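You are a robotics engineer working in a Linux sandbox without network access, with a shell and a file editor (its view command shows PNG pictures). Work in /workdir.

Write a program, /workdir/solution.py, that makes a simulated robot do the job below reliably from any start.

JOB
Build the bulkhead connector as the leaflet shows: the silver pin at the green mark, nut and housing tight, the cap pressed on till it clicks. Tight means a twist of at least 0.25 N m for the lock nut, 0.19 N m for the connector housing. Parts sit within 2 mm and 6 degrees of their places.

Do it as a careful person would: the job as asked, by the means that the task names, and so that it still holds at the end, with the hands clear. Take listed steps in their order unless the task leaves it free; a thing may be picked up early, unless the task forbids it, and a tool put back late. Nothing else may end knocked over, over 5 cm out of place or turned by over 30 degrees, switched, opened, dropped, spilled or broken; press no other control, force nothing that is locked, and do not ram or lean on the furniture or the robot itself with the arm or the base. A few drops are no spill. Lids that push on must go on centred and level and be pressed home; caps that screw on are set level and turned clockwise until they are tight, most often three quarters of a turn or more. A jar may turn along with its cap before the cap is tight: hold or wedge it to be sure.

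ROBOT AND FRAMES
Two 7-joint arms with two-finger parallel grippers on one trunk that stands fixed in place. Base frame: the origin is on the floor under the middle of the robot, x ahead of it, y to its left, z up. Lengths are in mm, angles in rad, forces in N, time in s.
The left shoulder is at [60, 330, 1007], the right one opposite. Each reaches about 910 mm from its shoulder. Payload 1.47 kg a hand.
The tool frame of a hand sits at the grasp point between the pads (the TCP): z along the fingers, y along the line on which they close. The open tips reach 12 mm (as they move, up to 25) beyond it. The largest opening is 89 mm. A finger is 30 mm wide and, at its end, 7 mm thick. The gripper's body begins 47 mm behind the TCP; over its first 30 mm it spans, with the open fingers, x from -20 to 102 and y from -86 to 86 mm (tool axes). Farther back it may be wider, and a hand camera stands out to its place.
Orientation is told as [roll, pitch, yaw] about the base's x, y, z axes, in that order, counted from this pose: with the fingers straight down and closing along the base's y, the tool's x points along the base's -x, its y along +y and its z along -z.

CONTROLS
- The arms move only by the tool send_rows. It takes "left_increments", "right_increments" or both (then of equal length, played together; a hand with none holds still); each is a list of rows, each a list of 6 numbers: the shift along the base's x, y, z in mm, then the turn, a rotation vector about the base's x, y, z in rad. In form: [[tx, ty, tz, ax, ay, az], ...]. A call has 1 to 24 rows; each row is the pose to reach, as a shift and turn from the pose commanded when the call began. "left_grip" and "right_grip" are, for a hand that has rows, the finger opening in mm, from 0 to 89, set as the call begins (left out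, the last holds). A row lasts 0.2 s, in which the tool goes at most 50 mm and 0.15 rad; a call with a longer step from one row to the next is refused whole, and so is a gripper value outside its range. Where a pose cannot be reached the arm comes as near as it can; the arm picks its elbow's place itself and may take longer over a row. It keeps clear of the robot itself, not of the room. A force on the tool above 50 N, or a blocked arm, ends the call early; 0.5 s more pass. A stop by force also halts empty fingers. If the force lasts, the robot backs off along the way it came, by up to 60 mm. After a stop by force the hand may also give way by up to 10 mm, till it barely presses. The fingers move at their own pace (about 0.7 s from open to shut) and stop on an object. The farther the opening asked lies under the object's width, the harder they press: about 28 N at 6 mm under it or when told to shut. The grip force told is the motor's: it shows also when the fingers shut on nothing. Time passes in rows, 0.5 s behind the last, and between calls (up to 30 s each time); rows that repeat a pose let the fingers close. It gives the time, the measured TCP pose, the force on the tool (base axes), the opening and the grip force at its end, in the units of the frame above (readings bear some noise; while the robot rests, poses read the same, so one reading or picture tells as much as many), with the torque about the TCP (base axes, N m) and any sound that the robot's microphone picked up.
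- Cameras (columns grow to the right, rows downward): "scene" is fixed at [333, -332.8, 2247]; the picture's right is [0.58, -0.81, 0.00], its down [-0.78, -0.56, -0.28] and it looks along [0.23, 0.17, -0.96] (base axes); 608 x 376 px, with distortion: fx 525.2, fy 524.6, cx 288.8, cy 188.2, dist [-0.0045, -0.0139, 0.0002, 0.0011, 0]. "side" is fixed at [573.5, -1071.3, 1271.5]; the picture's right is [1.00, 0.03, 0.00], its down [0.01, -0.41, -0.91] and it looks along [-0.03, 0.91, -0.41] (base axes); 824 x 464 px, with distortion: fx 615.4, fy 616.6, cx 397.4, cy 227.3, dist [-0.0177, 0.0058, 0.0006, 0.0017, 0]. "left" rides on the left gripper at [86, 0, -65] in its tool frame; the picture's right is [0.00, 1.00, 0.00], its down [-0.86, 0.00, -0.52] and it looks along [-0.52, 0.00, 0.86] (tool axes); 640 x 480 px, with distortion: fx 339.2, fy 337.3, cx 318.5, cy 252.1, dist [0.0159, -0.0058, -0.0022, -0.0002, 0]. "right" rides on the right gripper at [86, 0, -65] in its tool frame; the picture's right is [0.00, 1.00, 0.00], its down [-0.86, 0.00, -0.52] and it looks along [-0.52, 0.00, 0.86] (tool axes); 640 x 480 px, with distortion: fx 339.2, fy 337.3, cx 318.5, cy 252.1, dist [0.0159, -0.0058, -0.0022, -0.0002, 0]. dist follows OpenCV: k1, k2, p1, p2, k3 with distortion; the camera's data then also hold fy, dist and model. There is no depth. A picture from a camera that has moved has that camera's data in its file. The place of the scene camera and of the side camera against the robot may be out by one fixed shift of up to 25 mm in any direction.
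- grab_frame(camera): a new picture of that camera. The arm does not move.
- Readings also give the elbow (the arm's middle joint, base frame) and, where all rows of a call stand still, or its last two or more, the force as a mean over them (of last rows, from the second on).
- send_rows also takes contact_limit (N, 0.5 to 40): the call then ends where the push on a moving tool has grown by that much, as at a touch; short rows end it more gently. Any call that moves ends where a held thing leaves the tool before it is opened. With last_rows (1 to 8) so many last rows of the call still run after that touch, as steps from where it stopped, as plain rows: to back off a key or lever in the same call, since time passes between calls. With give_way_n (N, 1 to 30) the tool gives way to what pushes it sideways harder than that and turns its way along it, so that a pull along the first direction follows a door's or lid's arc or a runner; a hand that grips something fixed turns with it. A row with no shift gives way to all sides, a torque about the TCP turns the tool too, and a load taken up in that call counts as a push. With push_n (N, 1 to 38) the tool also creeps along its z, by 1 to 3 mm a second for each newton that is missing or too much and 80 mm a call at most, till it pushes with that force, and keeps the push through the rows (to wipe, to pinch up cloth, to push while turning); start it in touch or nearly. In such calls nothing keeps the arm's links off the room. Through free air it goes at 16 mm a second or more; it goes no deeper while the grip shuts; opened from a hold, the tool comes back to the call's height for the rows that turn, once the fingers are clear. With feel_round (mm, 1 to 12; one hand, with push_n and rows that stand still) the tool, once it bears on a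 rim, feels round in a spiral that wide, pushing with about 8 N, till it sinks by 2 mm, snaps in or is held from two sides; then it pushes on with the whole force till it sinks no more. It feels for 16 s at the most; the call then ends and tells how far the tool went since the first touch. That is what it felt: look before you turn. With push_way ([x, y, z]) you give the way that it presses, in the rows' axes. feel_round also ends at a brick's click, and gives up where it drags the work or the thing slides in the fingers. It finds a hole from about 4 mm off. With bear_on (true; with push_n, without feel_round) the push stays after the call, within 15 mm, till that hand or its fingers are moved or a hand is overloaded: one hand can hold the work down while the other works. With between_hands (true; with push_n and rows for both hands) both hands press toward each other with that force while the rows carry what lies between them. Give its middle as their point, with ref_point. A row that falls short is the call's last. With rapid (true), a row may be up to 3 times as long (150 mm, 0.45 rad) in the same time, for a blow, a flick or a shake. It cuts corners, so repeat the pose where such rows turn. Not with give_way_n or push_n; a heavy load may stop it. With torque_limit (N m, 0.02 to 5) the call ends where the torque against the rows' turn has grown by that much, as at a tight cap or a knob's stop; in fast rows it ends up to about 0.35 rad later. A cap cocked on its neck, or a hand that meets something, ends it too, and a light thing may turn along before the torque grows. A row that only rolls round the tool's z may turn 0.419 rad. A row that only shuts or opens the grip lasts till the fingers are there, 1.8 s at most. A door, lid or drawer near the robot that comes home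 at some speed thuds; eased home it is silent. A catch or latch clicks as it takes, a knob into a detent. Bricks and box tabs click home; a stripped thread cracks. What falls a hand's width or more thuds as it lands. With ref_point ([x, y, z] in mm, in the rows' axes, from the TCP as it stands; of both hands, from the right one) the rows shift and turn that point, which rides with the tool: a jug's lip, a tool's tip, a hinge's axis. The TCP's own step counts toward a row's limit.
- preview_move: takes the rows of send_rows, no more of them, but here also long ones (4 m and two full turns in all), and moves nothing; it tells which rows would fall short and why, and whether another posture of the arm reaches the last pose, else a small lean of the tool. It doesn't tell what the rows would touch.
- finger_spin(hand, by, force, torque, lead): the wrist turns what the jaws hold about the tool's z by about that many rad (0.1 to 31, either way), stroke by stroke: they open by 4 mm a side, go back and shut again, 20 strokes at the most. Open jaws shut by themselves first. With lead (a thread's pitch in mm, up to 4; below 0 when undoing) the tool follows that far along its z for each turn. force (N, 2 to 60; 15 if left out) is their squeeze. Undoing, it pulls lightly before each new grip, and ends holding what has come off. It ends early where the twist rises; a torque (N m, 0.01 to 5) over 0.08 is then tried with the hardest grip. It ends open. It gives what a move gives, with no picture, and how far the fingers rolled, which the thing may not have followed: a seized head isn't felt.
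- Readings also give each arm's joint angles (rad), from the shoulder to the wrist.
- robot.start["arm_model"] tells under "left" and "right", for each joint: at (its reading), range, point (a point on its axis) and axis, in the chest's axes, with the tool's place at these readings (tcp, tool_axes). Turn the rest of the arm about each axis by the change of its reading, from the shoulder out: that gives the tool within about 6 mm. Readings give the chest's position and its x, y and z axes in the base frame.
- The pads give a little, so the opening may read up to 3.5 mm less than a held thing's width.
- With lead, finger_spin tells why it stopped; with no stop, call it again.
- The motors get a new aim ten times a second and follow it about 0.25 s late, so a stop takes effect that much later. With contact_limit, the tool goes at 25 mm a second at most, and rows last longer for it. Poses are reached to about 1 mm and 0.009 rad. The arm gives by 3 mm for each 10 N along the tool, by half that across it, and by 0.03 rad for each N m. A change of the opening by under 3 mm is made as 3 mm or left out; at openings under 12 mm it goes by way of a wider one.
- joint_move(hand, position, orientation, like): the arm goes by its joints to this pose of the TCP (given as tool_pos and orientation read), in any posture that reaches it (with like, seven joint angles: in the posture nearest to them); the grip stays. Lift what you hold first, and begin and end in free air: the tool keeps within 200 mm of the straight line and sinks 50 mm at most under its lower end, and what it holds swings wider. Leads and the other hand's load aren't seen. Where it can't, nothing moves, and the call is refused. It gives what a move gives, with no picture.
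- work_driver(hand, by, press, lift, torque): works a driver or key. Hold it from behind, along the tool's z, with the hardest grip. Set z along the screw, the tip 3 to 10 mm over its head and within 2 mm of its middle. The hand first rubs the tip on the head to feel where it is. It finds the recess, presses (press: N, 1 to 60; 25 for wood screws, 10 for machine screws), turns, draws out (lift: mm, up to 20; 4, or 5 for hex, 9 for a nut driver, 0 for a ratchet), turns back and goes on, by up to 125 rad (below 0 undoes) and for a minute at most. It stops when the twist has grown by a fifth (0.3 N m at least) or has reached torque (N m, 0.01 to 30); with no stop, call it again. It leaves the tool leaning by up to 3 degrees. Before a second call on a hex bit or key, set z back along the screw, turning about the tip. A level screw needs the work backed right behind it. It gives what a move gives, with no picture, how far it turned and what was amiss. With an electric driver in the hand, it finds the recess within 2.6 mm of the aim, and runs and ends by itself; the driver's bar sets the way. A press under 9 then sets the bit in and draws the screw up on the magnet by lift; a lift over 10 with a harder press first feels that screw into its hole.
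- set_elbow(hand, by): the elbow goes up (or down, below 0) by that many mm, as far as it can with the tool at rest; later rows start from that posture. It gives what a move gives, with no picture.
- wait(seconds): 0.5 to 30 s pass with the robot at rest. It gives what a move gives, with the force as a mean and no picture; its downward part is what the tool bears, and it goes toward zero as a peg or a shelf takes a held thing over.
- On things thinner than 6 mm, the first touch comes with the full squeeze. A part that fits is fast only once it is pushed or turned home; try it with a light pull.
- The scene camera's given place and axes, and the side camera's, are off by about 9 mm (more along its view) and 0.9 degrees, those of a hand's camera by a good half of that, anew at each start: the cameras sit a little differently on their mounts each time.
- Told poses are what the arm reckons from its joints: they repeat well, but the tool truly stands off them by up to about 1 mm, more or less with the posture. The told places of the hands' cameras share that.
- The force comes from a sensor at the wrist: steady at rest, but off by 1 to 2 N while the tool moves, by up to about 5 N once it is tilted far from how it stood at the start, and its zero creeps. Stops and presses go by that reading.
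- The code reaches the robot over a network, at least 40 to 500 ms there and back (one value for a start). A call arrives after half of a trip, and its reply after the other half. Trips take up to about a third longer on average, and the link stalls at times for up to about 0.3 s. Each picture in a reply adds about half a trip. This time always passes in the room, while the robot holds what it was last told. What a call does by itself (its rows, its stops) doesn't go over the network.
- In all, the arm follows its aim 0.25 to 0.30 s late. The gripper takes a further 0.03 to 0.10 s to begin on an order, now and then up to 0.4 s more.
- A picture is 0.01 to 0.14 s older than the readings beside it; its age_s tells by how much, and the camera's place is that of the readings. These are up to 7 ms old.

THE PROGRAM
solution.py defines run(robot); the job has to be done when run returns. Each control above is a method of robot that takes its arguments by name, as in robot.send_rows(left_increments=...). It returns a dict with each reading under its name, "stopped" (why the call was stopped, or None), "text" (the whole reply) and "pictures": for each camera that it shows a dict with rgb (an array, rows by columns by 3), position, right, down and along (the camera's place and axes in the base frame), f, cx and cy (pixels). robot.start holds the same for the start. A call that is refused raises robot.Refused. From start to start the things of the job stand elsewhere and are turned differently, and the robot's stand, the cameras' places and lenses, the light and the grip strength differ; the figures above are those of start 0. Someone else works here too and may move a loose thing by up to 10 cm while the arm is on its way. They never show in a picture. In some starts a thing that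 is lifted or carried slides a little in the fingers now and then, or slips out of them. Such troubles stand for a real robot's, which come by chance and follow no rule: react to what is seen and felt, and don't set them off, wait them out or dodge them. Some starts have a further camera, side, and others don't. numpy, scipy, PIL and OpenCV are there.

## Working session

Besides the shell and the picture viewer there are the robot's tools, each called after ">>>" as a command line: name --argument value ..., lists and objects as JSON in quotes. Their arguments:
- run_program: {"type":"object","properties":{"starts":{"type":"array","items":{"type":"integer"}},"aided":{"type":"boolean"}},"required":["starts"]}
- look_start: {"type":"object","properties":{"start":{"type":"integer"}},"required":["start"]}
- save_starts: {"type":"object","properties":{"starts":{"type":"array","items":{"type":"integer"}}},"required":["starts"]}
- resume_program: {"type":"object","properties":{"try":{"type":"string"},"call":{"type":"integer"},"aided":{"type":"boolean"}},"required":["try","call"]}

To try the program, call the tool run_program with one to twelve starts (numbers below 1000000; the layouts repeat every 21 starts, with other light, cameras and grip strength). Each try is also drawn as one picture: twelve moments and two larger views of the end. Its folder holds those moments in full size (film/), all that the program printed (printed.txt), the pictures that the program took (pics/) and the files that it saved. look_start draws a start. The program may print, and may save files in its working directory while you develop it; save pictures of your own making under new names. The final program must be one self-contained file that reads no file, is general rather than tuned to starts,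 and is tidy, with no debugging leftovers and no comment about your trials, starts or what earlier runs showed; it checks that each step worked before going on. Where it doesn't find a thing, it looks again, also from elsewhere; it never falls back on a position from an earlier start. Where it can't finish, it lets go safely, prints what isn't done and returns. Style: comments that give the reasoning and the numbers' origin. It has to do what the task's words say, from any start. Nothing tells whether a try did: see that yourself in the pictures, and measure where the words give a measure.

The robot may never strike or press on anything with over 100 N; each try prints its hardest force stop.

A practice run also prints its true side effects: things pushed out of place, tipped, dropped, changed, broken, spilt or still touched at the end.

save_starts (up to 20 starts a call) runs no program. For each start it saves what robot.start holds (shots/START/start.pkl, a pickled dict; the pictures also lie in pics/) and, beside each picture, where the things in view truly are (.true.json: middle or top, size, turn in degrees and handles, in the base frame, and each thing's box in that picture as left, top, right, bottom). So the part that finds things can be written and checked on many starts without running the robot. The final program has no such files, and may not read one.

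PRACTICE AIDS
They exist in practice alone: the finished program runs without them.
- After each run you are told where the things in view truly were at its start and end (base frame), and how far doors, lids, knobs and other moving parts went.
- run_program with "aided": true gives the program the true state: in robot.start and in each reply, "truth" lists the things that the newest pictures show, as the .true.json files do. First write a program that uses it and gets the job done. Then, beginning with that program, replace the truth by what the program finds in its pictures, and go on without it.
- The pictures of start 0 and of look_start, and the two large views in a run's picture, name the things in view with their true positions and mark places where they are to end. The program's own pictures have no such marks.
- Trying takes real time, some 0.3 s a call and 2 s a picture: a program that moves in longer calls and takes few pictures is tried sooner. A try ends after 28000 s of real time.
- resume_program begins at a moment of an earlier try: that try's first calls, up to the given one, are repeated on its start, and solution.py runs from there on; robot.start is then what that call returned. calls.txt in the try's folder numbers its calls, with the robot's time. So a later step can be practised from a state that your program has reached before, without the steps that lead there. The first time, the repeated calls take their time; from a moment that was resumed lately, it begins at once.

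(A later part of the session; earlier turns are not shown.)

```bash
cd /workdir; wc -l src/*.py; cat src/a_base.py src/f_arm.py
```

```text
   150 src/a_base.py
    82 src/b_view.py
   141 src/c_fit.py
   120 src/d_things.py
   123 src/e_find.py
   165 src/e_gone.py
   140 src/f_arm.py
   213 src/g_plan.py
   321 src/h_bench.py
   459 src/i_job.py
    22 src/j_run.py
  1936 total
"""Build the bulkhead connector in the leaflet's order.

The hand cameras are calibrated on the fixture's white plate and then find every part. Each part
is sighted again just before it is taken, measured in the fingers, lowered by feel and inspected
in its place. One that has been moved or has slipped is sought, stood up again if need be, and
fetched anew. Nut and housing are turned until they bear their twist; the cap is pressed till it clicks.
"""
import contextlib
import copy
import functools
import itertools
from dataclasses import dataclass, field, replace

import cv2
import numpy as np
from scipy import ndimage
from scipy.optimize import least_squares
from scipy.spatial.transform import Rotation

# ---------------------------------------------------------------------------------------------
# Geometry helpers. Lengths are in mm; headings, leans and yaws are in degrees.
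# ---------------------------------------------------------------------------------------------

UP = np.array([0.0, 0.0, 1.0])


def rot(vector):
    return Rotation.from_rotvec(vector).as_matrix()


def rotvec(matrix):
    return Rotation.from_matrix(matrix).as_rotvec()


def spin(angle):
    """The turn by so many degrees about the vertical."""
    cos, sin = np.cos(np.radians(angle)), np.sin(np.radians(angle))
    return np.array([[cos, -sin, 0], [sin, cos, 0], [0, 0, 1]])


def level(heading):
    """The horizontal unit vector that points to this heading."""
    return spin(heading)[:, 0]


def heading_of(vector):
    return np.degrees(np.arctan2(vector[1], vector[0]))


def wrap(angle, period=360.0):
    return (angle + period / 2) % period - period / 2


def unit(vectors):
    return vectors / (np.linalg.norm(vectors, axis=-1, keepdims=True) + 1e-12)


def span(low, high, step):
    """Evenly spaced values from low to high, both included, at most a step apart."""
    return np.linspace(low, high, int(np.ceil((high - low) / step - 1e-9)) + 1)


def lattice(xs, ys, zs):
    return np.array(list(itertools.product(xs, ys, zs)), float)


@dataclass
class Pose:
    """A place and the axes (columns) of a thing; a @ b is b given in a's frame."""
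    at: np.ndarray
    axes: np.ndarray = field(default_factory=lambda: np.eye(3))

    def __matmul__(self, other):
        return Pose(self.apply(other.at), self.axes @ other.axes)

    def apply(self, points):
        return np.asarray(points, float) @ self.axes.T + self.at

    def inverse(self):
        return Pose(-self.at @ self.axes, self.axes.T)

    def shifted(self, by):
        return Pose(self.at + by, self.axes)

    def swing_to(self, other):
        """The turn to another pose apart from the change of yaw, as a rotation vector."""
        return rotvec(spin(-other.yaw) @ other.axes @ self.axes.T @ spin(self.yaw))

    def toward(self, other, share):
        """Part of the way to another pose; the yaw never passes 180, where the wrist has its stop."""
        axes = rot(share * self.swing_to(other)) @ spin(-self.yaw) @ self.axes
        return Pose(self.at + share * (other.at - self.at), spin(self.yaw + share * (other.yaw - self.yaw)) @ axes)

    def distance_to(self, other):
        return np.linalg.norm(other.at - self.at)

    def angle_to(self, other):
        return np.degrees(np.linalg.norm(rotvec(other.axes @ self.axes.T)))

    @property
    def yaw(self):
        return heading_of(self.axes[:, 0])

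    @property
    def tilt(self):
        return np.degrees(np.arccos(np.clip(self.axes[2, 2], -1, 1)))


# ---------------------------------------------------------------------------------------------
# The hand
# ---------------------------------------------------------------------------------------------

WIDE_OPEN = 89.0
PAD = 15.0  # half the width of a finger
# The hand camera in the tool frame (right, down, along), as the robot's description gives it.
CAMERA = Pose(np.array([86.0, 0.0, -65.0]), rot([0, -0.543, 0]) @ spin(90))
# A finger's thickness and half width at some distances behind its tip, read off the hand
# camera's pictures; the last row is the knuckle, which makes the stated 86 mm when wide open.
FINGER = np.array([[0, 7, 15], [14, 7, 15], [15, 13, 15], [36, 15, 16], [60, 41, 20]], float)


def hand_axes(heading, lean):
    """Tool axes with the camera toward the heading and the fingers leaning that way."""
    cos, sin = np.cos(np.radians(lean)), np.sin(np.radians(lean))
    return spin(heading) @ np.array([[cos, 0, sin], [0, -1, 0], [sin, 0, -cos]])


def tip_reach(opening):
    """How far the tips stand out beyond the TCP: they swing on 55 mm links from 12 to 25 mm."""
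    return np.sqrt(55.0 ** 2 - (opening / 2 - 8.94) ** 2) - 30.04


def finger_points(opening, side, step=6.0):
    """Points on the edges and the outer face of one finger, in the tool frame."""
    points = []
    for back in span(0, FINGER[-1, 0], step):
        thick, half = (np.interp(back, FINGER[:, 0], FINGER[:, k]) for k in (1, 2))
        points.append(lattice(span(-half, half, step), side * (opening / 2 + span(0, thick, 8)),
                              [tip_reach(opening) - back]))
    return np.vstack(points)


@functools.lru_cache(maxsize=None)
def hand_points(opening):
    """Points on fingers, knuckles, camera and wrist, in the tool frame."""
    knuckle = max(opening / 2 + 41, 60)
    wrist = [48 * level(a) - z * UP for a in range(0, 360, 15) for z in span(80, 260, 15)]
    return np.vstack([finger_points(opening, 1), finger_points(opening, -1),
                      lattice([-20, 0, 20], span(-knuckle, knuckle, 10), [-47, -62, -77]),
                      lattice(span(20, 102, 10), span(-30, 30, 10), [-47, -90]), wrist])


# ---------------------------------------------------------------------------------------------
# One arm
# ---------------------------------------------------------------------------------------------

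class Stuck(Exception):
    """The job cannot go on."""


class Missed(Exception):
    """This attempt at a part has failed and the hand is empty: look again and start over."""


# Lengths taken from the robot's arm model: shoulder to elbow, elbow to wrist, the wrist's
# sideways offset and from there to the TCP; the forearm's own axis is 12.75 degrees steeper.
UPPER_ARM, FOREARM, WRIST_OFFSET, HAND_LENGTH, FOREARM_BEND = 297.7, 351.2, 76.0, 246.0, 12.75
ROLL = 120.0  # the wrist rolls 150 degrees either way from pointing the camera outward
EASY_POSTURE = [0, 0.35, 0, 1.6, 0, 1.0, 0]  # elbow up, wrist in the middle of its ranges
READ_AXES = np.diag([-1.0, 1.0, -1.0])  # the tool's axes at the orientation reading 0, 0, 0


class Arm:
    def __init__(self, robot, side):
        self.robot, self.side = robot, side
        self.sign = 1 if side == "left" else -1
        self.shoulder = np.array([60.0, 330.0 * self.sign, 1007.0])
        # So far out that the upper arm leans forward as it does at work; through the upright it may flip.
        self.parking = Pose(np.array([650.0, 470.0 * self.sign, 980.0]), hand_axes(0, 10))
        self.mount = CAMERA
        self.held = None  # (part, its pose in the tool frame)
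        self.heard_snap = False
        self._note(robot.start)

    def _note(self, reply):
        self.reply = reply
        axes = Rotation.from_euler("xyz", reply[self.side + "_orientation"]).as_matrix() @ READ_AXES
        self.tool = Pose(np.array(reply[self.side + "_tool_pos"], float), axes)
        self.opening = reply[self.side + "_grip_width"]
        self.grip_force = reply[self.side + "_grip_force"]
        self.force = np.array(reply[self.side + "_ft_force"])
        self.twist = reply[self.side + "_moment"][2]  # positive while it resists a clockwise turn
        self.joints = reply[self.side + "_joint angles"]
        self.heard_snap |= "snap" in reply["text"]

    @property
    def gripping(self):
        """Whether something is between the fingers; quite shut, they show a force all the same."""
        return self.grip_force > 2 and self.opening > 2

    @property
    def flipped(self):
        """Shoulder or wrist have gone over into their mirror posture, in which they soon meet a stop."""
        return abs(self.joints[2]) > 1.5 or self.joints[5] < 0.05

    def outward(self, place):
        return heading_of(place - self.shoulder)

    def spare(self, tool):
        """The reach that is left at a pose in mm, or less than 0 if the pose is not to be used."""
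        along = tool.axes[:, 2]
        offset = tool.at - HAND_LENGTH * along - self.shoulder
        wrist = offset - WRIST_OFFSET * unit(offset - (offset @ along) * along)
        reach = np.linalg.norm(wrist)
        if not 250 < reach < UPPER_ARM + FOREARM or tool.at[1] * self.sign < -200:
            return -1.0
        # If the upper arm passes the upright, at 80 degrees in this triangle, the shoulder drifts round.
        rise = np.arcsin(wrist[2] / reach)
        if rise + np.arccos((UPPER_ARM ** 2 + reach ** 2 - FOREARM ** 2) / (2 * UPPER_ARM * reach)) > np.radians(80):
            return -1.0
        # If the hand comes in line with the forearm, the wrist flips over and loses its reach.
        bend = np.arccos((FOREARM ** 2 + reach ** 2 - UPPER_ARM ** 2) / (2 * FOREARM * reach))
        slope = rise - bend - np.radians(FOREARM_BEND)
        forearm = np.cos(slope) * level(heading_of(wrist)) + np.sin(slope) * UP
        if forearm @ along > np.cos(np.radians(20)) or along[2] > forearm[2] and tool.axes[2, 0] > 0:
            return -1.0
        if abs(wrap(tool.yaw - self.outward(tool.at))) > ROLL + 1 or abs(tool.yaw) > 165:
            return -1.0
        return UPPER_ARM + FOREARM - reach

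    def outlook(self, place, distance, turn=0.0, lean=31.0):
        """A pose in reach from which the camera aims at a place, as near the turn and lean as may be."""
        for share, change in itertools.product((1, 0.75, 0.5), sorted(range(-24, 25, 3), key=abs)):
            axes = hand_axes(self.outward(place) + share * turn, lean + change)
            tool = Pose(place - axes @ self.mount.apply(distance * UP), axes)
            if self.spare(tool) > 20:
                return tool
        return None

    def look(self):
        picture = self.robot.grab_frame(camera=self.side)["pictures"][self.side]
        return View(picture, self)

    def follow(self, poses, opening=None, **options):
        """Go through these poses, one a row. True unless a limit stopped the arm."""
        if opening is not None:
            options[self.side + "_grip"] = float(np.clip(opening, 0, WIDE_OPEN))
        start = self.tool
        for first in range(0, len(poses), 22):
            batch = poses[first:first + 22]
            options[self.side + "_increments"] = [
                np.r_[pose.at - start.at, rotvec(pose.axes @ start.axes.T)].tolist() for pose in batch]
            self._note(self.robot.send_rows(**options))
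            if self.reply["stopped"]:
                return False
            start = batch[-1]
        return True

    def glide(self, *goals, opening=None):
        """Straight moves through free air that ease in and out, so that no corner is cut."""
        poses, start = [], self.tool
        for goal in goals:
            turn = abs(goal.yaw - start.yaw) + np.degrees(np.linalg.norm(start.swing_to(goal)))
            # The middle row is 1.6 times the mean, and must stay under 50 mm and 0.15 rad.
            rows = int(max(start.distance_to(goal) / 28, turn / 4.8, 1.5 * np.cbrt(start.distance_to(goal)))) + 1
            poses += [start.toward(goal, (1 - np.cos(np.pi * row / rows)) / 2) for row in range(1, rows + 1)]
            start = goal
        return self.follow(poses + [start], opening) and self.tool.distance_to(start) < 6

    def lower(self, goal, limit, step=1.5):
        """Creep straight down onto a pose. True if it got there, False if it touched something."""
        heights = span(0, max(self.tool.at[2] - goal.at[2], 0.1), step)[-2::-1]
        return self.follow([goal.shifted(height * UP) for height in heights], contact_limit=limit)

    def rise(self, height):
        return self.glide(self.tool.shifted(height * UP))

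    def grip(self, opening):
        self.follow([self.tool], opening)

    def unwind(self):
        """From high up, go to the parking place by the joints, which takes them away from their stops."""
        orientation = Rotation.from_matrix(self.parking.axes @ READ_AXES).as_euler("xyz")
        for _ in range(2):
            try:
                return self._note(self.robot.joint_move(hand=self.side, position=self.parking.at.tolist(),
                                                        orientation=orientation.tolist(), like=EASY_POSTURE))
            except self.robot.Refused:  # folded up, the arm has more ways to choose from
                self.glide(self.parking.shifted(-210 * level(self.outward(self.parking.at))))
        self.glide(self.parking)
```

```bash
cd /workdir; cat src/g_plan.py
```

```text
# ---------------------------------------------------------------------------------------------
# Keeping clear of things, and choosing how to take them
# ---------------------------------------------------------------------------------------------

ON_ITS_SIDE, ON_ITS_HEAD = 50.0, 170.0  # from these tilts on, a part is taken to lie so


def lies_flat(pose):
    """The tilt of a propped part is not seen well enough to aim its far end at a hole."""
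    return abs(pose.tilt - 90) < 7


def block(pose, half_x, half_y, radius, top):
    """Something in the way: an upright box with rounded corners on the bench, as one row of numbers."""
    return np.r_[pose.at[:2], level(pose.yaw)[:2], half_x, half_y, radius, top]


def block_of(part, pose):
    axis = pose.axes[:, 2]
    return block(Pose(part.middle(pose), spin(heading_of(axis))), part.height / 2 * np.hypot(*axis[:2]), 0,
                 part.radius, part.top(pose))


def gaps(points, blocks):
    """For each point and block: how far the point lies beside it, and how far above its top."""
    x, y, cos, sin, half_x, half_y, radius, top = blocks.T
    dx, dy = points[:, :1] - x, points[:, 1:2] - y
    out_x, out_y = np.abs(dx * cos + dy * sin) - half_x, np.abs(dy * cos - dx * sin) - half_y
    return np.sqrt(np.maximum(out_x, 0) ** 2 + np.maximum(out_y, 0) ** 2) - radius, points[:, 2:] - top


def clearance(points, blocks):
    beside, above = np.maximum(gaps(points, blocks), 0)
    return np.sqrt(np.min(beside ** 2 + above ** 2, initial=np.inf))


def lift_needed(points, blocks, margin):
    """How far these points must rise to pass over everything by the margin."""
    beside, above = gaps(points, blocks)
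    return margin - np.min(above[beside < margin], initial=points[:, 2].min() - BENCH)


def swept(part, start, end):
    """Points that a part passes on the straight way between two poses, once it has left the first."""
    start, end = start.apply(part.cloud), end.apply(part.cloud)
    return np.vstack([start + share * (end - start) for share in (0.3, 0.5, 0.75, 1)])


def filling(blocks):
    """Points all through the blocks."""
    grid = lattice(span(*BENCH_X, 4), span(*BENCH_Y, 4), [BENCH])
    beside, above = gaps(grid, blocks)
    heights = np.max(-above, axis=1, where=beside < 1, initial=-1)
    return np.vstack([grid[heights >= z] + z * UP for z in span(0, heights.max(), 8)])


@dataclass
class Grasp:
    """A way to hold a part, how awkward it is, and the pose in which the part is to arrive."""
    arm: Arm
    part: Part
    source: Pose  # the part as the fingers shut on it
    hold: Pose  # the tool in the part's frame
    gap: float  # between each open finger and the part
    cost: float
    target: Pose = None

    @property
    def opening(self):
        return round(self.part.width + 2 * self.gap)

    @property
    def lowest(self):
        """How far the hand stays above the part's underside once that stands upright."""
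        return self.hold.apply(hand_points(round(self.part.width)))[:, 2].min()

    def crowding(self, pose, blocks):
        """What it costs to have the open hand near other things. The fingertips may land on low ones."""
        hand = (pose @ self.hold).apply(hand_points(self.opening))
        low = hand[:, 2].min() + 3
        near = blocks[(blocks[:, -1] > low) & (np.linalg.norm(blocks[:, :2] - pose.at[:2], axis=1) < 350)]
        room = clearance(hand[hand[:, 2] < BENCH + 110], near)
        return (max(9 - room, 0) / 3) ** 2 if room > 1.5 and low > BENCH else np.inf


def pinching(part, place, cover, heading, lean):
    """The tool's pose when the fingers, shut on a part, reach down to this place.

    Leaning fingers reach lowest with one corner. That goes just behind the place, so that
    the pads cover about two thirds as much of what lies above it as upright ones would."""
    axes = hand_axes(heading, lean)
    behind = np.clip(0.35 * cover / np.tan(np.radians(lean)), -13, 13)
    corner = place - behind * level(heading)
    return Pose(corner - axes @ [-np.copysign(PAD, lean), 0, tip_reach(part.width)], axes)


def end_holds(arm, part, source):
    """Ways to take a part that stands, if only roughly, on one end."""
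    upright = source.tilt < 1
    downhill = 5 if upright else heading_of(source.axes.T @ -UP)
    for lean, turn in itertools.product((6, 12, 19, 25, 31, 38, 45, 52, 57), range(-180, 180, 10 if upright else 15)):
        heading = downhill + turn
        askew = source.tilt * np.sin(np.radians(turn))  # a propped part is best taken by its level diameter
        if abs(askew) > 25 or part is LOWER and upright and abs(wrap(heading, 180)) < 33:
            continue  # a pad that lands on or beside the key flat would turn it in the fingers
        if part is GASKET and lean < 19:
            continue  # only the corner of a finger fits into its curve
        # The gasket would fold if squeezed across, so it is pinched by its wall.
        for wall in (0,) if part is not GASKET else (arm.sign,) if upright else (1, -1):
            place = part.bite * UP + wall * part.face * level(heading + 90)
            hold = pinching(part, place, part.height - part.bite, heading, lean)
            yield Grasp(arm, part, source, hold, 0, ((lean - 19) / 11) ** 2 + (askew / 10) ** 2)


def head_holds(arm, part, source):
    """Ways to take a part that lies upside down, from any side; each is along x in the part's own frame.

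    To tip it onto its side the hand swings by nearly a right angle, so it starts with the camera low."""
    for turn, lean in itertools.product(range(0, 360, 10), (-38, -25, 19, 38)):
        hold = part.upended(Pose(np.zeros(3))) @ pinching(part, part.bite * UP, part.height - part.bite, 0, lean)
        yield Grasp(arm, part, source @ Pose(np.zeros(3), spin(turn)), hold, 0, 0)


def side_holds(arm, part, source):
    """Ways to take a part that lies on its side: across its axis, with the fingers down to below it."""
    axis = source.axes[:, 2]
    across = unit(np.cross(UP, axis))
    side = source.inverse() @ Pose(source.at, np.column_stack([axis, across, np.cross(axis, across)]))
    # A pin is taken beside its collar, best by the head, which the collar lifts off the mat.
    waists = (74, 29, 16) if part in PINS else (0.45 * part.height,)
    for (rank, along), heading, lean, skew in itertools.product(
            enumerate(waists), (0, 180), (-30, -19, 6, 19, 31, 38, 45, 52), (0, 25, -25, 45, -45)):
        cost = rank + ((lean - 10) / 30) ** 2 + (skew / 20) ** 2
        if part in PINS:  # pads that come at it askew swing it into line
            swung = nudged(source, np.array([0, 0, 0, 0, 0, skew]), pivot=along * UP) if skew else source
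            hold = side @ pinching(part, [along, 0, -part.width / 2], 0.75 * part.width, heading, lean)
            yield Grasp(arm, part, swung, hold, 16 * np.tan(np.radians(abs(skew))), cost)
        else:  # a thick part leaves room to lean the hand round its axis instead
            depth, rolled = 9 - abs(skew) / 9, Pose(np.zeros(3), rot([np.radians(0.6 * skew), 0, 0]))
            hold = side @ rolled @ pinching(part, [along, 0, -depth], 1.5 * depth, heading, lean)
            yield Grasp(arm, part, source, hold, 0, cost)


def strain(arm, tool):
    """What it costs to work at a pose: little with reach to spare and the wrist near its middle."""
    spare = min(arm.spare(tool), arm.spare(tool.shifted(70 * UP)))
    if spare < 1:
        return np.inf
    aside = wrap(tool.yaw - arm.outward(tool.at))
    return (aside / 70) ** 2 + (max(45 - spare, 0) / 15) ** 2 + max(14 - spare, 0)


def clear_grasps(arms, part, source, blocks, failed=()):
    """All ways to take a part as it lies without touching anything else; failed tool poses are shunned."""
    grasps = []
    holds = head_holds if source.tilt > ON_ITS_HEAD else side_holds if source.tilt > ON_ITS_SIDE else end_holds
    for way in (way for arm in arms for way in holds(arm, part, source)):
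        tool = way.source @ way.hold
        way.cost += strain(way.arm, tool)
        # A pin that the pads swing into line must not flick anything away.
        if way.cost == np.inf or way.gap and clearance(swept(part, source, way.source), blocks) < 6:
            continue
        way.cost += 3 * sum(tool.distance_to(bad) < 8 and tool.angle_to(bad) < 15 for bad in failed)
        for gap in (4.5,) if part is GASKET else (7.0, 4.0):
            grasp = replace(way, gap=way.gap + gap, cost=way.cost + (7 - gap) / 3)
            grasp.cost += grasp.crowding(grasp.source, blocks)
            grasps += [grasp] * bool(grasp.cost < np.inf)
    return sorted(grasps, key=lambda grasp: grasp.cost)


def drags(arms, part, source, blocks):
    """Ways to draw a part out of a tight or distant spot lengthwise, the shut fingertips on its back."""
    for way, veer in itertools.product((30, -30, 55, -55), (0, 20, -20)):
        along = np.sign(way) * level(heading_of(source.axes[:, 2]) + veer)
        path = [source.shifted(step * along) for step in span(0, abs(way), 15)]
        nose = np.array([pose.apply(part.height * (way > 0) * UP) for pose in path])
        if clearance(nose, blocks) <= 0 or not 530 < nose[-1, 0] < max(850, nose[0, 0] - 5):
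            continue
        cost = abs(way) / 30 + abs(veer) / 10
        if not clear_grasps(arms, part, path[-1], blocks):  # then more room or less distance is a step toward it
            distance = min(np.hypot(*(part.middle(path[-1]) - arm.shoulder)[:2]) for arm in arms)
            cost += 60 - min(clearance(nose[-1:], blocks), 50) + max(distance - 750, 0) / 3
        for arm, share, heading, lean in itertools.product(arms, (0.1, 0.5, 0.9), range(-160, 161, 20), (8, 19, 37)):
            axes = hand_axes(heading, lean)
            back = source.apply(share * part.height * UP) + part.width / 2 * UP
            hold = source.inverse() @ Pose(back - axes @ [5 - PAD, 0, tip_reach(0)], axes)
            drag = Grasp(arm, part, source, hold, -part.width / 2, cost, path[-1])
            for pose in path:
                drag.cost += strain(arm, pose @ hold) / len(path)
                drag.cost += drag.crowding(pose, blocks) / len(path) if drag.cost < np.inf else 0
            if drag.cost < np.inf:
                yield drag


def easiest(grasps, target, period, blocks):
    """The grasp that best brings its part to a target, which may be turned by whole periods; or None."""
    best, least = None, np.inf
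    for grasp in itertools.takewhile(lambda grasp: grasp.cost < least, grasps):
        heading = (target @ grasp.hold).yaw
        for aside in (0, 40, -40, 75, -75, 110, -110) if period < 360 else (0,):
            turn = grasp.arm.outward(target.at) + aside - heading
            if period:
                turn -= wrap(turn, period)
            elif grasp.part in PINS:  # along or across the pitch circle, so that no miss ends in the next hole
                turn += wrap(target.yaw - heading - turn, 90)
            turned = Pose(target.at, spin(turn) @ target.axes)
            cost = grasp.cost + strain(grasp.arm, turned @ grasp.hold)
            cost += grasp.crowding(turned, blocks) if cost < least else 0
            if cost < least:
                best, least = replace(grasp, target=turned, cost=cost), cost
    return best
```

```bash
cd /workdir; cat src/h_bench.py
```

```text
# ---------------------------------------------------------------------------------------------
# The bench: what stands where, and moving about above it
# ---------------------------------------------------------------------------------------------

# Places to look down on. The first four cover the bench; the rest show what fingers or tall
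# things hid from there.
LOOKOUTS = [(700, 350), (700, 100), (700, -150), (700, -400),
            (620, -480), (800, -280), (600, -230), (820, -30), (580, 20), (800, 230), (600, 260), (680, 470)]
# Views of the plate for calibration: distance, turn, lean, and how far beside it the camera aims.
PLATE_VIEWS = [(230, 0, 25, 90), (215, 70, 22, 0), (225, 0, 4, 0), (215, -70, 22, 0), (230, 0, 25, -90)]
# Views of a fallen part from all sides: turn and lean.
ROUND_VIEWS = [(100, 0), (0, 0), (-100, 0), (0, 40)]


def on_bench(pose):
    """The pose without the tilt and the height that a fit may have given it."""
    return Pose(np.r_[pose.at[:2], BENCH], spin(pose.yaw))


class Bench:
    def __init__(self, robot):
        self.arms = [Arm(robot, side) for side in ("left", "right")]
        self.fixture = self.shell = self.rack = self.stand = None
        self.lying = {}  # part that is not yet mounted -> its pose
        self.fallen = set()  # those of them that do not stand as they should
        self.first_views, self.first_parts = [], None  # the bench as it was found
        self.built = 45.0  # height of the connector so far

    def nearer_arm(self, place):
        return min(self.arms, key=lambda arm: np.linalg.norm(place - arm.shoulder))

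    def furniture(self):
        return np.array([block(self.fixture, 44, 64, 6, BENCH + 24),
                         block(self.rack, 35, 63, 3, BENCH + 6), block(self.rack, 35, 51, 3, BENCH + RACK_TOP),
                         block(self.stand, 34, 48, 3, BENCH + 6), block(self.stand, 34, 14, 3, BENCH + 14)])

    def connector(self):
        return block(self.fixture, 0, 0, 29, BENCH + self.built)[None]

    def blocks(self, but=None, connector=True):
        """Everything in the way, but for one part and, if so wished, the connector."""
        if self.stand is None:  # nothing is known yet: stay above the tallest thing, a pin in the rack
            return block(Pose(np.zeros(3)), 2000, 2000, 0, BENCH + 90)[None]
        return np.vstack([self.furniture(), *[self.connector()] * connector,
                          *(block_of(part, pose) for part, pose in self.lying.items() if part is not but)])

    def skins(self):
        """Points all over the connector and the loose parts."""
        return np.vstack([filling(self.connector())] + [pose.apply(part.skin) for part, pose in self.lying.items()])

    def free_spots(self, part, near):
        """Places on the mat with room for a part, the handiest first."""
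        blocks, inward = self.blocks(but=part), -level(self.nearer_arm(near).outward(near))
        spots = list(lattice(span(580, 740, 20), span(-400, 400, 25), [BENCH]))
        spots.sort(key=lambda spot: np.linalg.norm(spot - near) + spot[0])
        # At the very end of its reach the hand leans so much that it can only bring a part a little nearer.
        nearer = [np.r_[near[:2], BENCH] + step * inward for step in (60, 45, 30) if near[0] > 820]
        room = max(part.radius, part.height / 2) + 22
        return [spot for spot in nearer + spots if clearance(spot[None], blocks) > room][:25]

    def free_slots(self):
        return [slot for slot in self.rack.apply(SLOTS)
                if all(np.linalg.norm(slot - pose.at) > 6 for pose in self.lying.values())]

    def safe_height(self, arm, tool, opening=0):
        """The lowest height of the TCP at which the hand and what it holds clear everything here."""
        cloud = tool.apply(hand_points(round(max(arm.opening, opening))))
        if arm.held:
            part, held = arm.held
            cloud = np.vstack([cloud, (tool @ held).apply(part.cloud) - part.slide * UP])
        return tool.at[2] + lift_needed(cloud, self.blocks(), 12)

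    def travel(self, arm, goal, opening=None):
        """Straight up, across no higher than need be, and straight down to the goal."""
        for other in self.arms:
            if other is not arm and other.tool.distance_to(other.parking) > 20:
                self.park(other)
        for again in range(3):
            way = 1 + arm.tool.distance_to(goal) + 2 * abs(goal.yaw - arm.tool.yaw)
            height = max(self.safe_height(arm, arm.tool.toward(goal, share), opening or 0)
                         for share in span(0, 1, 15 / way))
            risen = arm.tool.at[2] > height - 1 or arm.rise(height - arm.tool.at[2])
            stops = [goal.shifted((height - goal.at[2]) * UP)] if goal.at[2] < height - 1 else []
            arrived = risen and arm.glide(*stops, goal, opening=opening)
            self.check_hold(arm)
            if arrived and (again or not arm.flipped):
                return
            self.park(arm)  # and start afresh from there
            arm.unwind()
        raise Stuck(f"the {arm.side} arm does not get to {np.round(goal.at)}")

    def park(self, arm):
        height = max(self.safe_height(arm, arm.tool.toward(arm.parking, share)) for share in span(0, 1, 0.04))
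        if height > arm.tool.at[2]:
            arm.rise(height - arm.tool.at[2])
        if not arm.glide(arm.parking) or arm.flipped:
            arm.unwind()

    def check_hold(self, arm):
        if arm.held and not arm.gripping:
            part, arm.held = arm.held[0], None
            raise Missed(f"the {part.name} slipped out of the fingers")

    def look_at(self, place, distance, arm=None, turn=0.0, lean=31.0, opening=WIDE_OPEN):
        arm = arm or self.nearer_arm(place)
        tool = arm.outlook(place, distance, turn, lean)
        if tool is None:
            return None
        self.travel(arm, tool.shifted(max(self.safe_height(arm, tool, opening) - tool.at[2], 0) * UP), opening)
        return arm.look()

    def overviews(self, lookouts):
        """Pictures of the bench, each taken only when it is asked for."""
        for x, y in lookouts:
            place = np.array([x, y, BENCH])
            arm = self.nearer_arm(place)
            view = self.look_at(place, 400, arm, turn=-arm.outward(place))
            if view:
                yield view

    def survey(self):
        """Calibrate both cameras, then find the fixture, the rack with its pins and all loose parts."""
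        for arm in self.arms:
            arm.unwind()
        views = list(self.overviews(LOOKOUTS[:4]))
        self.fixture = self.shell = self.best_sighting(find_plate, views, "fixture")
        for arm in self.arms:
            self.calibrate(arm)
        self.rack = self.best_sighting(find_rack, views, "pin rack")
        for part in LOOSE:
            self.lying[part] = self.best_sighting(lambda view: self.find(view, part), views, part.name)
        self.read_rack()
        self.stand = Pose(self.lying[GASKET].at, self.fixture.axes)
        self.first_views, self.first_parts = views[:4], self.skins()

    def best_sighting(self, find, views, name):
        """The best-borne-out find in the pictures; with none, more are taken and added."""
        found = max(map(find, views), key=lambda item: item[0])[1]
        more = self.overviews(LOOKOUTS[len(views):])
        while found is None:
            views.append(next(more, None))
            if views[-1] is None:
                raise Stuck(f"the {name} is nowhere to be seen")
            found = find(views[-1])[1]
        return found

    def find(self, view, part):
        def off_fixture(place):
            return np.hypot(*(place - self.fixture.at)[:2]) > 45

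        support, pose = find_part(view, part, BENCH + part.start, off_fixture)
        if part is GASKET and self.stand and not (pose and pose.distance_to(self.stand) < 20):
            return find_part(view, part, BENCH, off_fixture)  # it has left its stand
        return support, pose

    def calibrate(self, arm):
        """Find how the camera really sits on the hand, from several views of the white plate."""
        traces = []
        for distance, turn, lean, aside in PLATE_VIEWS:
            place = self.fixture.at + 24 * UP + aside * level(arm.outward(self.fixture.at) + 90)
            view = self.look_at(place, distance, arm, turn, lean)
            if view:
                pose = best_pose(view, PLATE, around(self.fixture, 27, 3), width=3)
                pose, support = fit([view], PLATE, pose, (5, 5, 10, 1, 1, 2))
                traces += [Trace(view, PLATE, pose, 2)] * bool(support > 0.5)
        if len(traces) < 4:
            raise Stuck(f"the {arm.side} camera does not show the fixture clearly")

        def plate(values):
            return nudged(self.fixture, np.r_[values[6:9], 0, 0, values[9]])

        def misses(values):
            arm.mount = nudged(CAMERA, values[:6])
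            return np.concatenate([trace.misses(nudged(plate(values), error))
                                   for trace, error in zip(traces, values[10:].reshape(-1, 6))])

        # Unknown are the camera's mount, the plate's place and the arm's own small error at each view.
        slack = np.array([5, 5, 5, 0.5, 0.5, 0.5] + [15, 15, 0.3, 2] + [0.3, 0.3, 0.3, 0.1, 0.1, 0.1] * len(traces))
        self.fixture = on_bench(self.fixture)
        rough = least_squares(lambda scaled: np.r_[misses(scaled * slack), scaled], 0 * slack).x * slack
        values = adjust(misses, slack, rough)
        if np.median(np.abs(misses(values))) > 0.6:
            raise Stuck(f"the {arm.side} camera cannot be calibrated")
        self.fixture = self.shell = on_bench(plate(values))

    def anchor(self, view, arm):
        """Measure fixture and shell anew in this picture, so that the arm's own errors drop out."""
        clouds = [self.shell.apply(np.vstack([circle(28, z)[:, :3] for z in (24, self.built)]))]
        if arm.held:
            clouds.append((view.tool @ arm.held[1]).apply(arm.held[0].cloud))
        view = view.without(*clouds)
        seat = self.fixture.inverse() @ self.shell
        fixture, support = fit([view], PLATE, self.fixture, (2, 2, 0.3, 0.01, 0.01, 0.7), reaches=(5, 2, 1.5))
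        if support > 0.5:
            self.fixture = on_bench(fixture)
        # The shell has a millimetre of play in the fixture.
        shell, support = fit([view], FLANGE, self.fixture @ seat, (0.5, 0.5, 0.01, 0.01, 0.01, 0.7), reaches=(2, 1.5))
        self.shell = on_bench(shell) if support > 0.5 else self.fixture @ seat

    def read_rack(self):
        """Tell the silver pin from the gold ones."""
        for lean in (10, 22, 0):  # seen aslant, each pin shows its length
            view = self.look_at(self.rack.at + 50 * UP, 190, lean=lean)
            if view is None:
                continue
            rack = best_pose(view, RACK, around(on_bench(self.rack), 12, 2), 2)
            rack, support = fit([view], RACK, rack, (3, 3, 0.3, 0.01, 0.01, 2))
            gold = [gold_shaft(view, slot) for slot in rack.apply(SLOTS)]
            least, second = np.sort(gold)[:2]
            if support > 0.5 and least < 0.5 * second and second > 0.2:
                self.rack, self.lying[EARTH] = on_bench(rack), Pose(rack.apply(SLOTS[np.argmin(gold)]))
                others = sorted(rack.apply(np.delete(SLOTS, np.argmin(gold), 0)),
                                key=lambda place: np.linalg.norm(place - self.fixture.at))
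                self.lying.update(zip(GOLD, map(Pose, others)))
                return
        raise Stuck("the silver pin cannot be told from the gold ones")

    def resight(self, part, view):
        """Where a part is in a last picture from just above, or None if it has been moved."""
        last = self.lying[part]
        if part in PINS:  # it stands where its hole is
            rack, support = fit([view], RACK, self.rack, (2, 2, 0.3, 0.01, 0.01, 1))
            return Pose((rack @ self.rack.inverse() @ last).at, last.axes) if support > 0.4 else last
        pose = check_part(view, part, last, 8)[1]
        if pose is None or pose.distance_to(last) > 6:
            return None
        turn = wrap(pose.yaw - last.yaw, part.period or 360)
        return Pose(pose.at, spin(turn) @ last.axes) if abs(turn) < 10 else None

    def seek(self, part, last, trust=True):
        """Find a part that has been moved, put down or dropped. True if it is found.

        Mostly it stands upright near where it was last. That is not assumed without trust, nor of
        a disc whose two faces can only be told apart from close by."""
        trust = trust and not part.relief
        known = self.forget(part)
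        glimpse = self.seek_upright(part, [np.clip(last[:2], (600, -520), (820, 480))])
        pose = glimpse if glimpse and trust and self.stands_free(part, glimpse) else self.seek_fallen(part)
        if pose is None:
            glimpse = glimpse or self.seek_upright(part, LOOKOUTS)
            pose = glimpse and part not in PINS and self.look_round(part, glimpse) or glimpse
        if pose is None:
            return False
        # A disc that is being turned over shows little of which face is which, but it has not swapped them.
        if (known and known.tilt > ON_ITS_SIDE and part.height < part.radius
                and known.axes[:, 2] @ pose.axes[:, 2] < -0.7):
            pose = part.upended(pose)
            self.fallen.add(part)
        self.lying[part] = pose
        return True

    def forget(self, part):
        """Strike a part off the loose ones. Gives the pose that it had."""
        self.fallen.discard(part)
        return self.lying.pop(part, None)

    def on_barrel(self, part):
        """Whether a loose part has come to sit as it should. Lifted off a thread, it would take the shell along."""
        pose = self.shell.inverse() @ self.lying[part]
        return pose.tilt < 7 and np.hypot(*pose.at[:2]) < 4 and pose.at[2] < part.rest + 6

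    def stands_free(self, part, pose):
        """Whether a part can be at this pose; one that seems to be inside the furniture lies on it."""
        return part in PINS or clearance(pose.apply(part.height / 2 * UP + 0.8 * face_points(part) * [1, 1, 0]),
                                         self.furniture()) > 0

    def seek_upright(self, part, lookouts):
        if part not in PINS:
            return next(filter(None, (self.find(view, part)[1] for view in self.overviews(lookouts))), None)
        view = self.look_at(self.rack.at + RACK_TOP * UP, 200)
        self.rack = on_bench(fit([view], RACK, self.rack, (2, 2, 0.3, 0.01, 0.01, 1))[0])
        return next((Pose(slot) for slot in self.free_slots()
                     if gold_shaft(view, slot) > 0.3 or hole_light(view, np.r_[slot[:2], BENCH + RACK_TOP]) > 35), None)

    def seek_fallen(self, part):
        """Compare the bench with the first pictures of it, then go round what is new."""
        views = []
        for before in self.first_views:
            self.travel(before.arm, before.tool, WIDE_OPEN)
            views.append(before.arm.look())
        self.review(views)
        doubtful = np.vstack([self.first_parts, self.skins()])
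        evidence = [Evidence(view, part, doubtful, before) for view, before in zip(views, self.first_views)]
        # From up here a pin is a mere streak or speck, so its score says little.
        glimpses = [pose for shown, pose in find_fallen(evidence, part) if shown > 0.1 or part in PINS]
        return next(filter(None, (self.look_round(part, pose, evidence) for pose in glimpses)), None)

    def review(self, views):
        """Note which parts have been moved meanwhile: they are in the way elsewhere, and pass for new."""
        for part, last in self.lying.items():
            if part in LOOSE and part not in self.fallen:
                pose = max((self.find(view, part) for view in views), key=lambda item: item[0])[1]
                self.lying[part] = pose if pose and pose.distance_to(last) > 6 else last

    def look_round(self, part, pose, evidence=()):
        """The exact pose of a part that has been glimpsed at this one, from close pictures; or None."""
        if part in GOLD:  # the furniture is grey; only the shell's olive flange comes near their hue
            doubtful = np.vstack([self.skins(), filling(block(self.shell, 32, 32, 0, BENCH + 24)[None])])
        else:
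            doubtful = filling(self.blocks())
        self.lying[part] = pose  # so that the hand keeps clear of it
        views = [self.look_at(part.middle(pose), 190, turn=turn, lean=lean) for turn, lean in ROUND_VIEWS]
        views = list(filter(None, views))
        del self.lying[part]
        if not views:
            return None
        evidence = [*evidence, *(Evidence(view, part, doubtful) for view in views)]
        shown, pose = find_fallen(evidence, part, near=part.middle(pose))[0]
        if shown < (0.6 if part in PINS else 1.9):  # a pin has no outline to add to its score
            return None
        if part.bottom(pose) > BENCH + 8 and clearance(pose.apply(part.skin), self.blocks()) > 8:
            return None  # what seems to float is the leaflet's picture of the part
        pose = by_its_collar(views, part, pose) if part in PINS else right_way_up(evidence, part, pose)
        if part not in PINS and pose.tilt < 3 and abs(pose.at[2] - BENCH) < 2.5:
            upright = max((check_part(view, part, on_bench(pose), 4) for view in views), key=lambda item: item[0])[1]
            if upright:
                return upright
        self.fallen.add(part)
        return pose
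```

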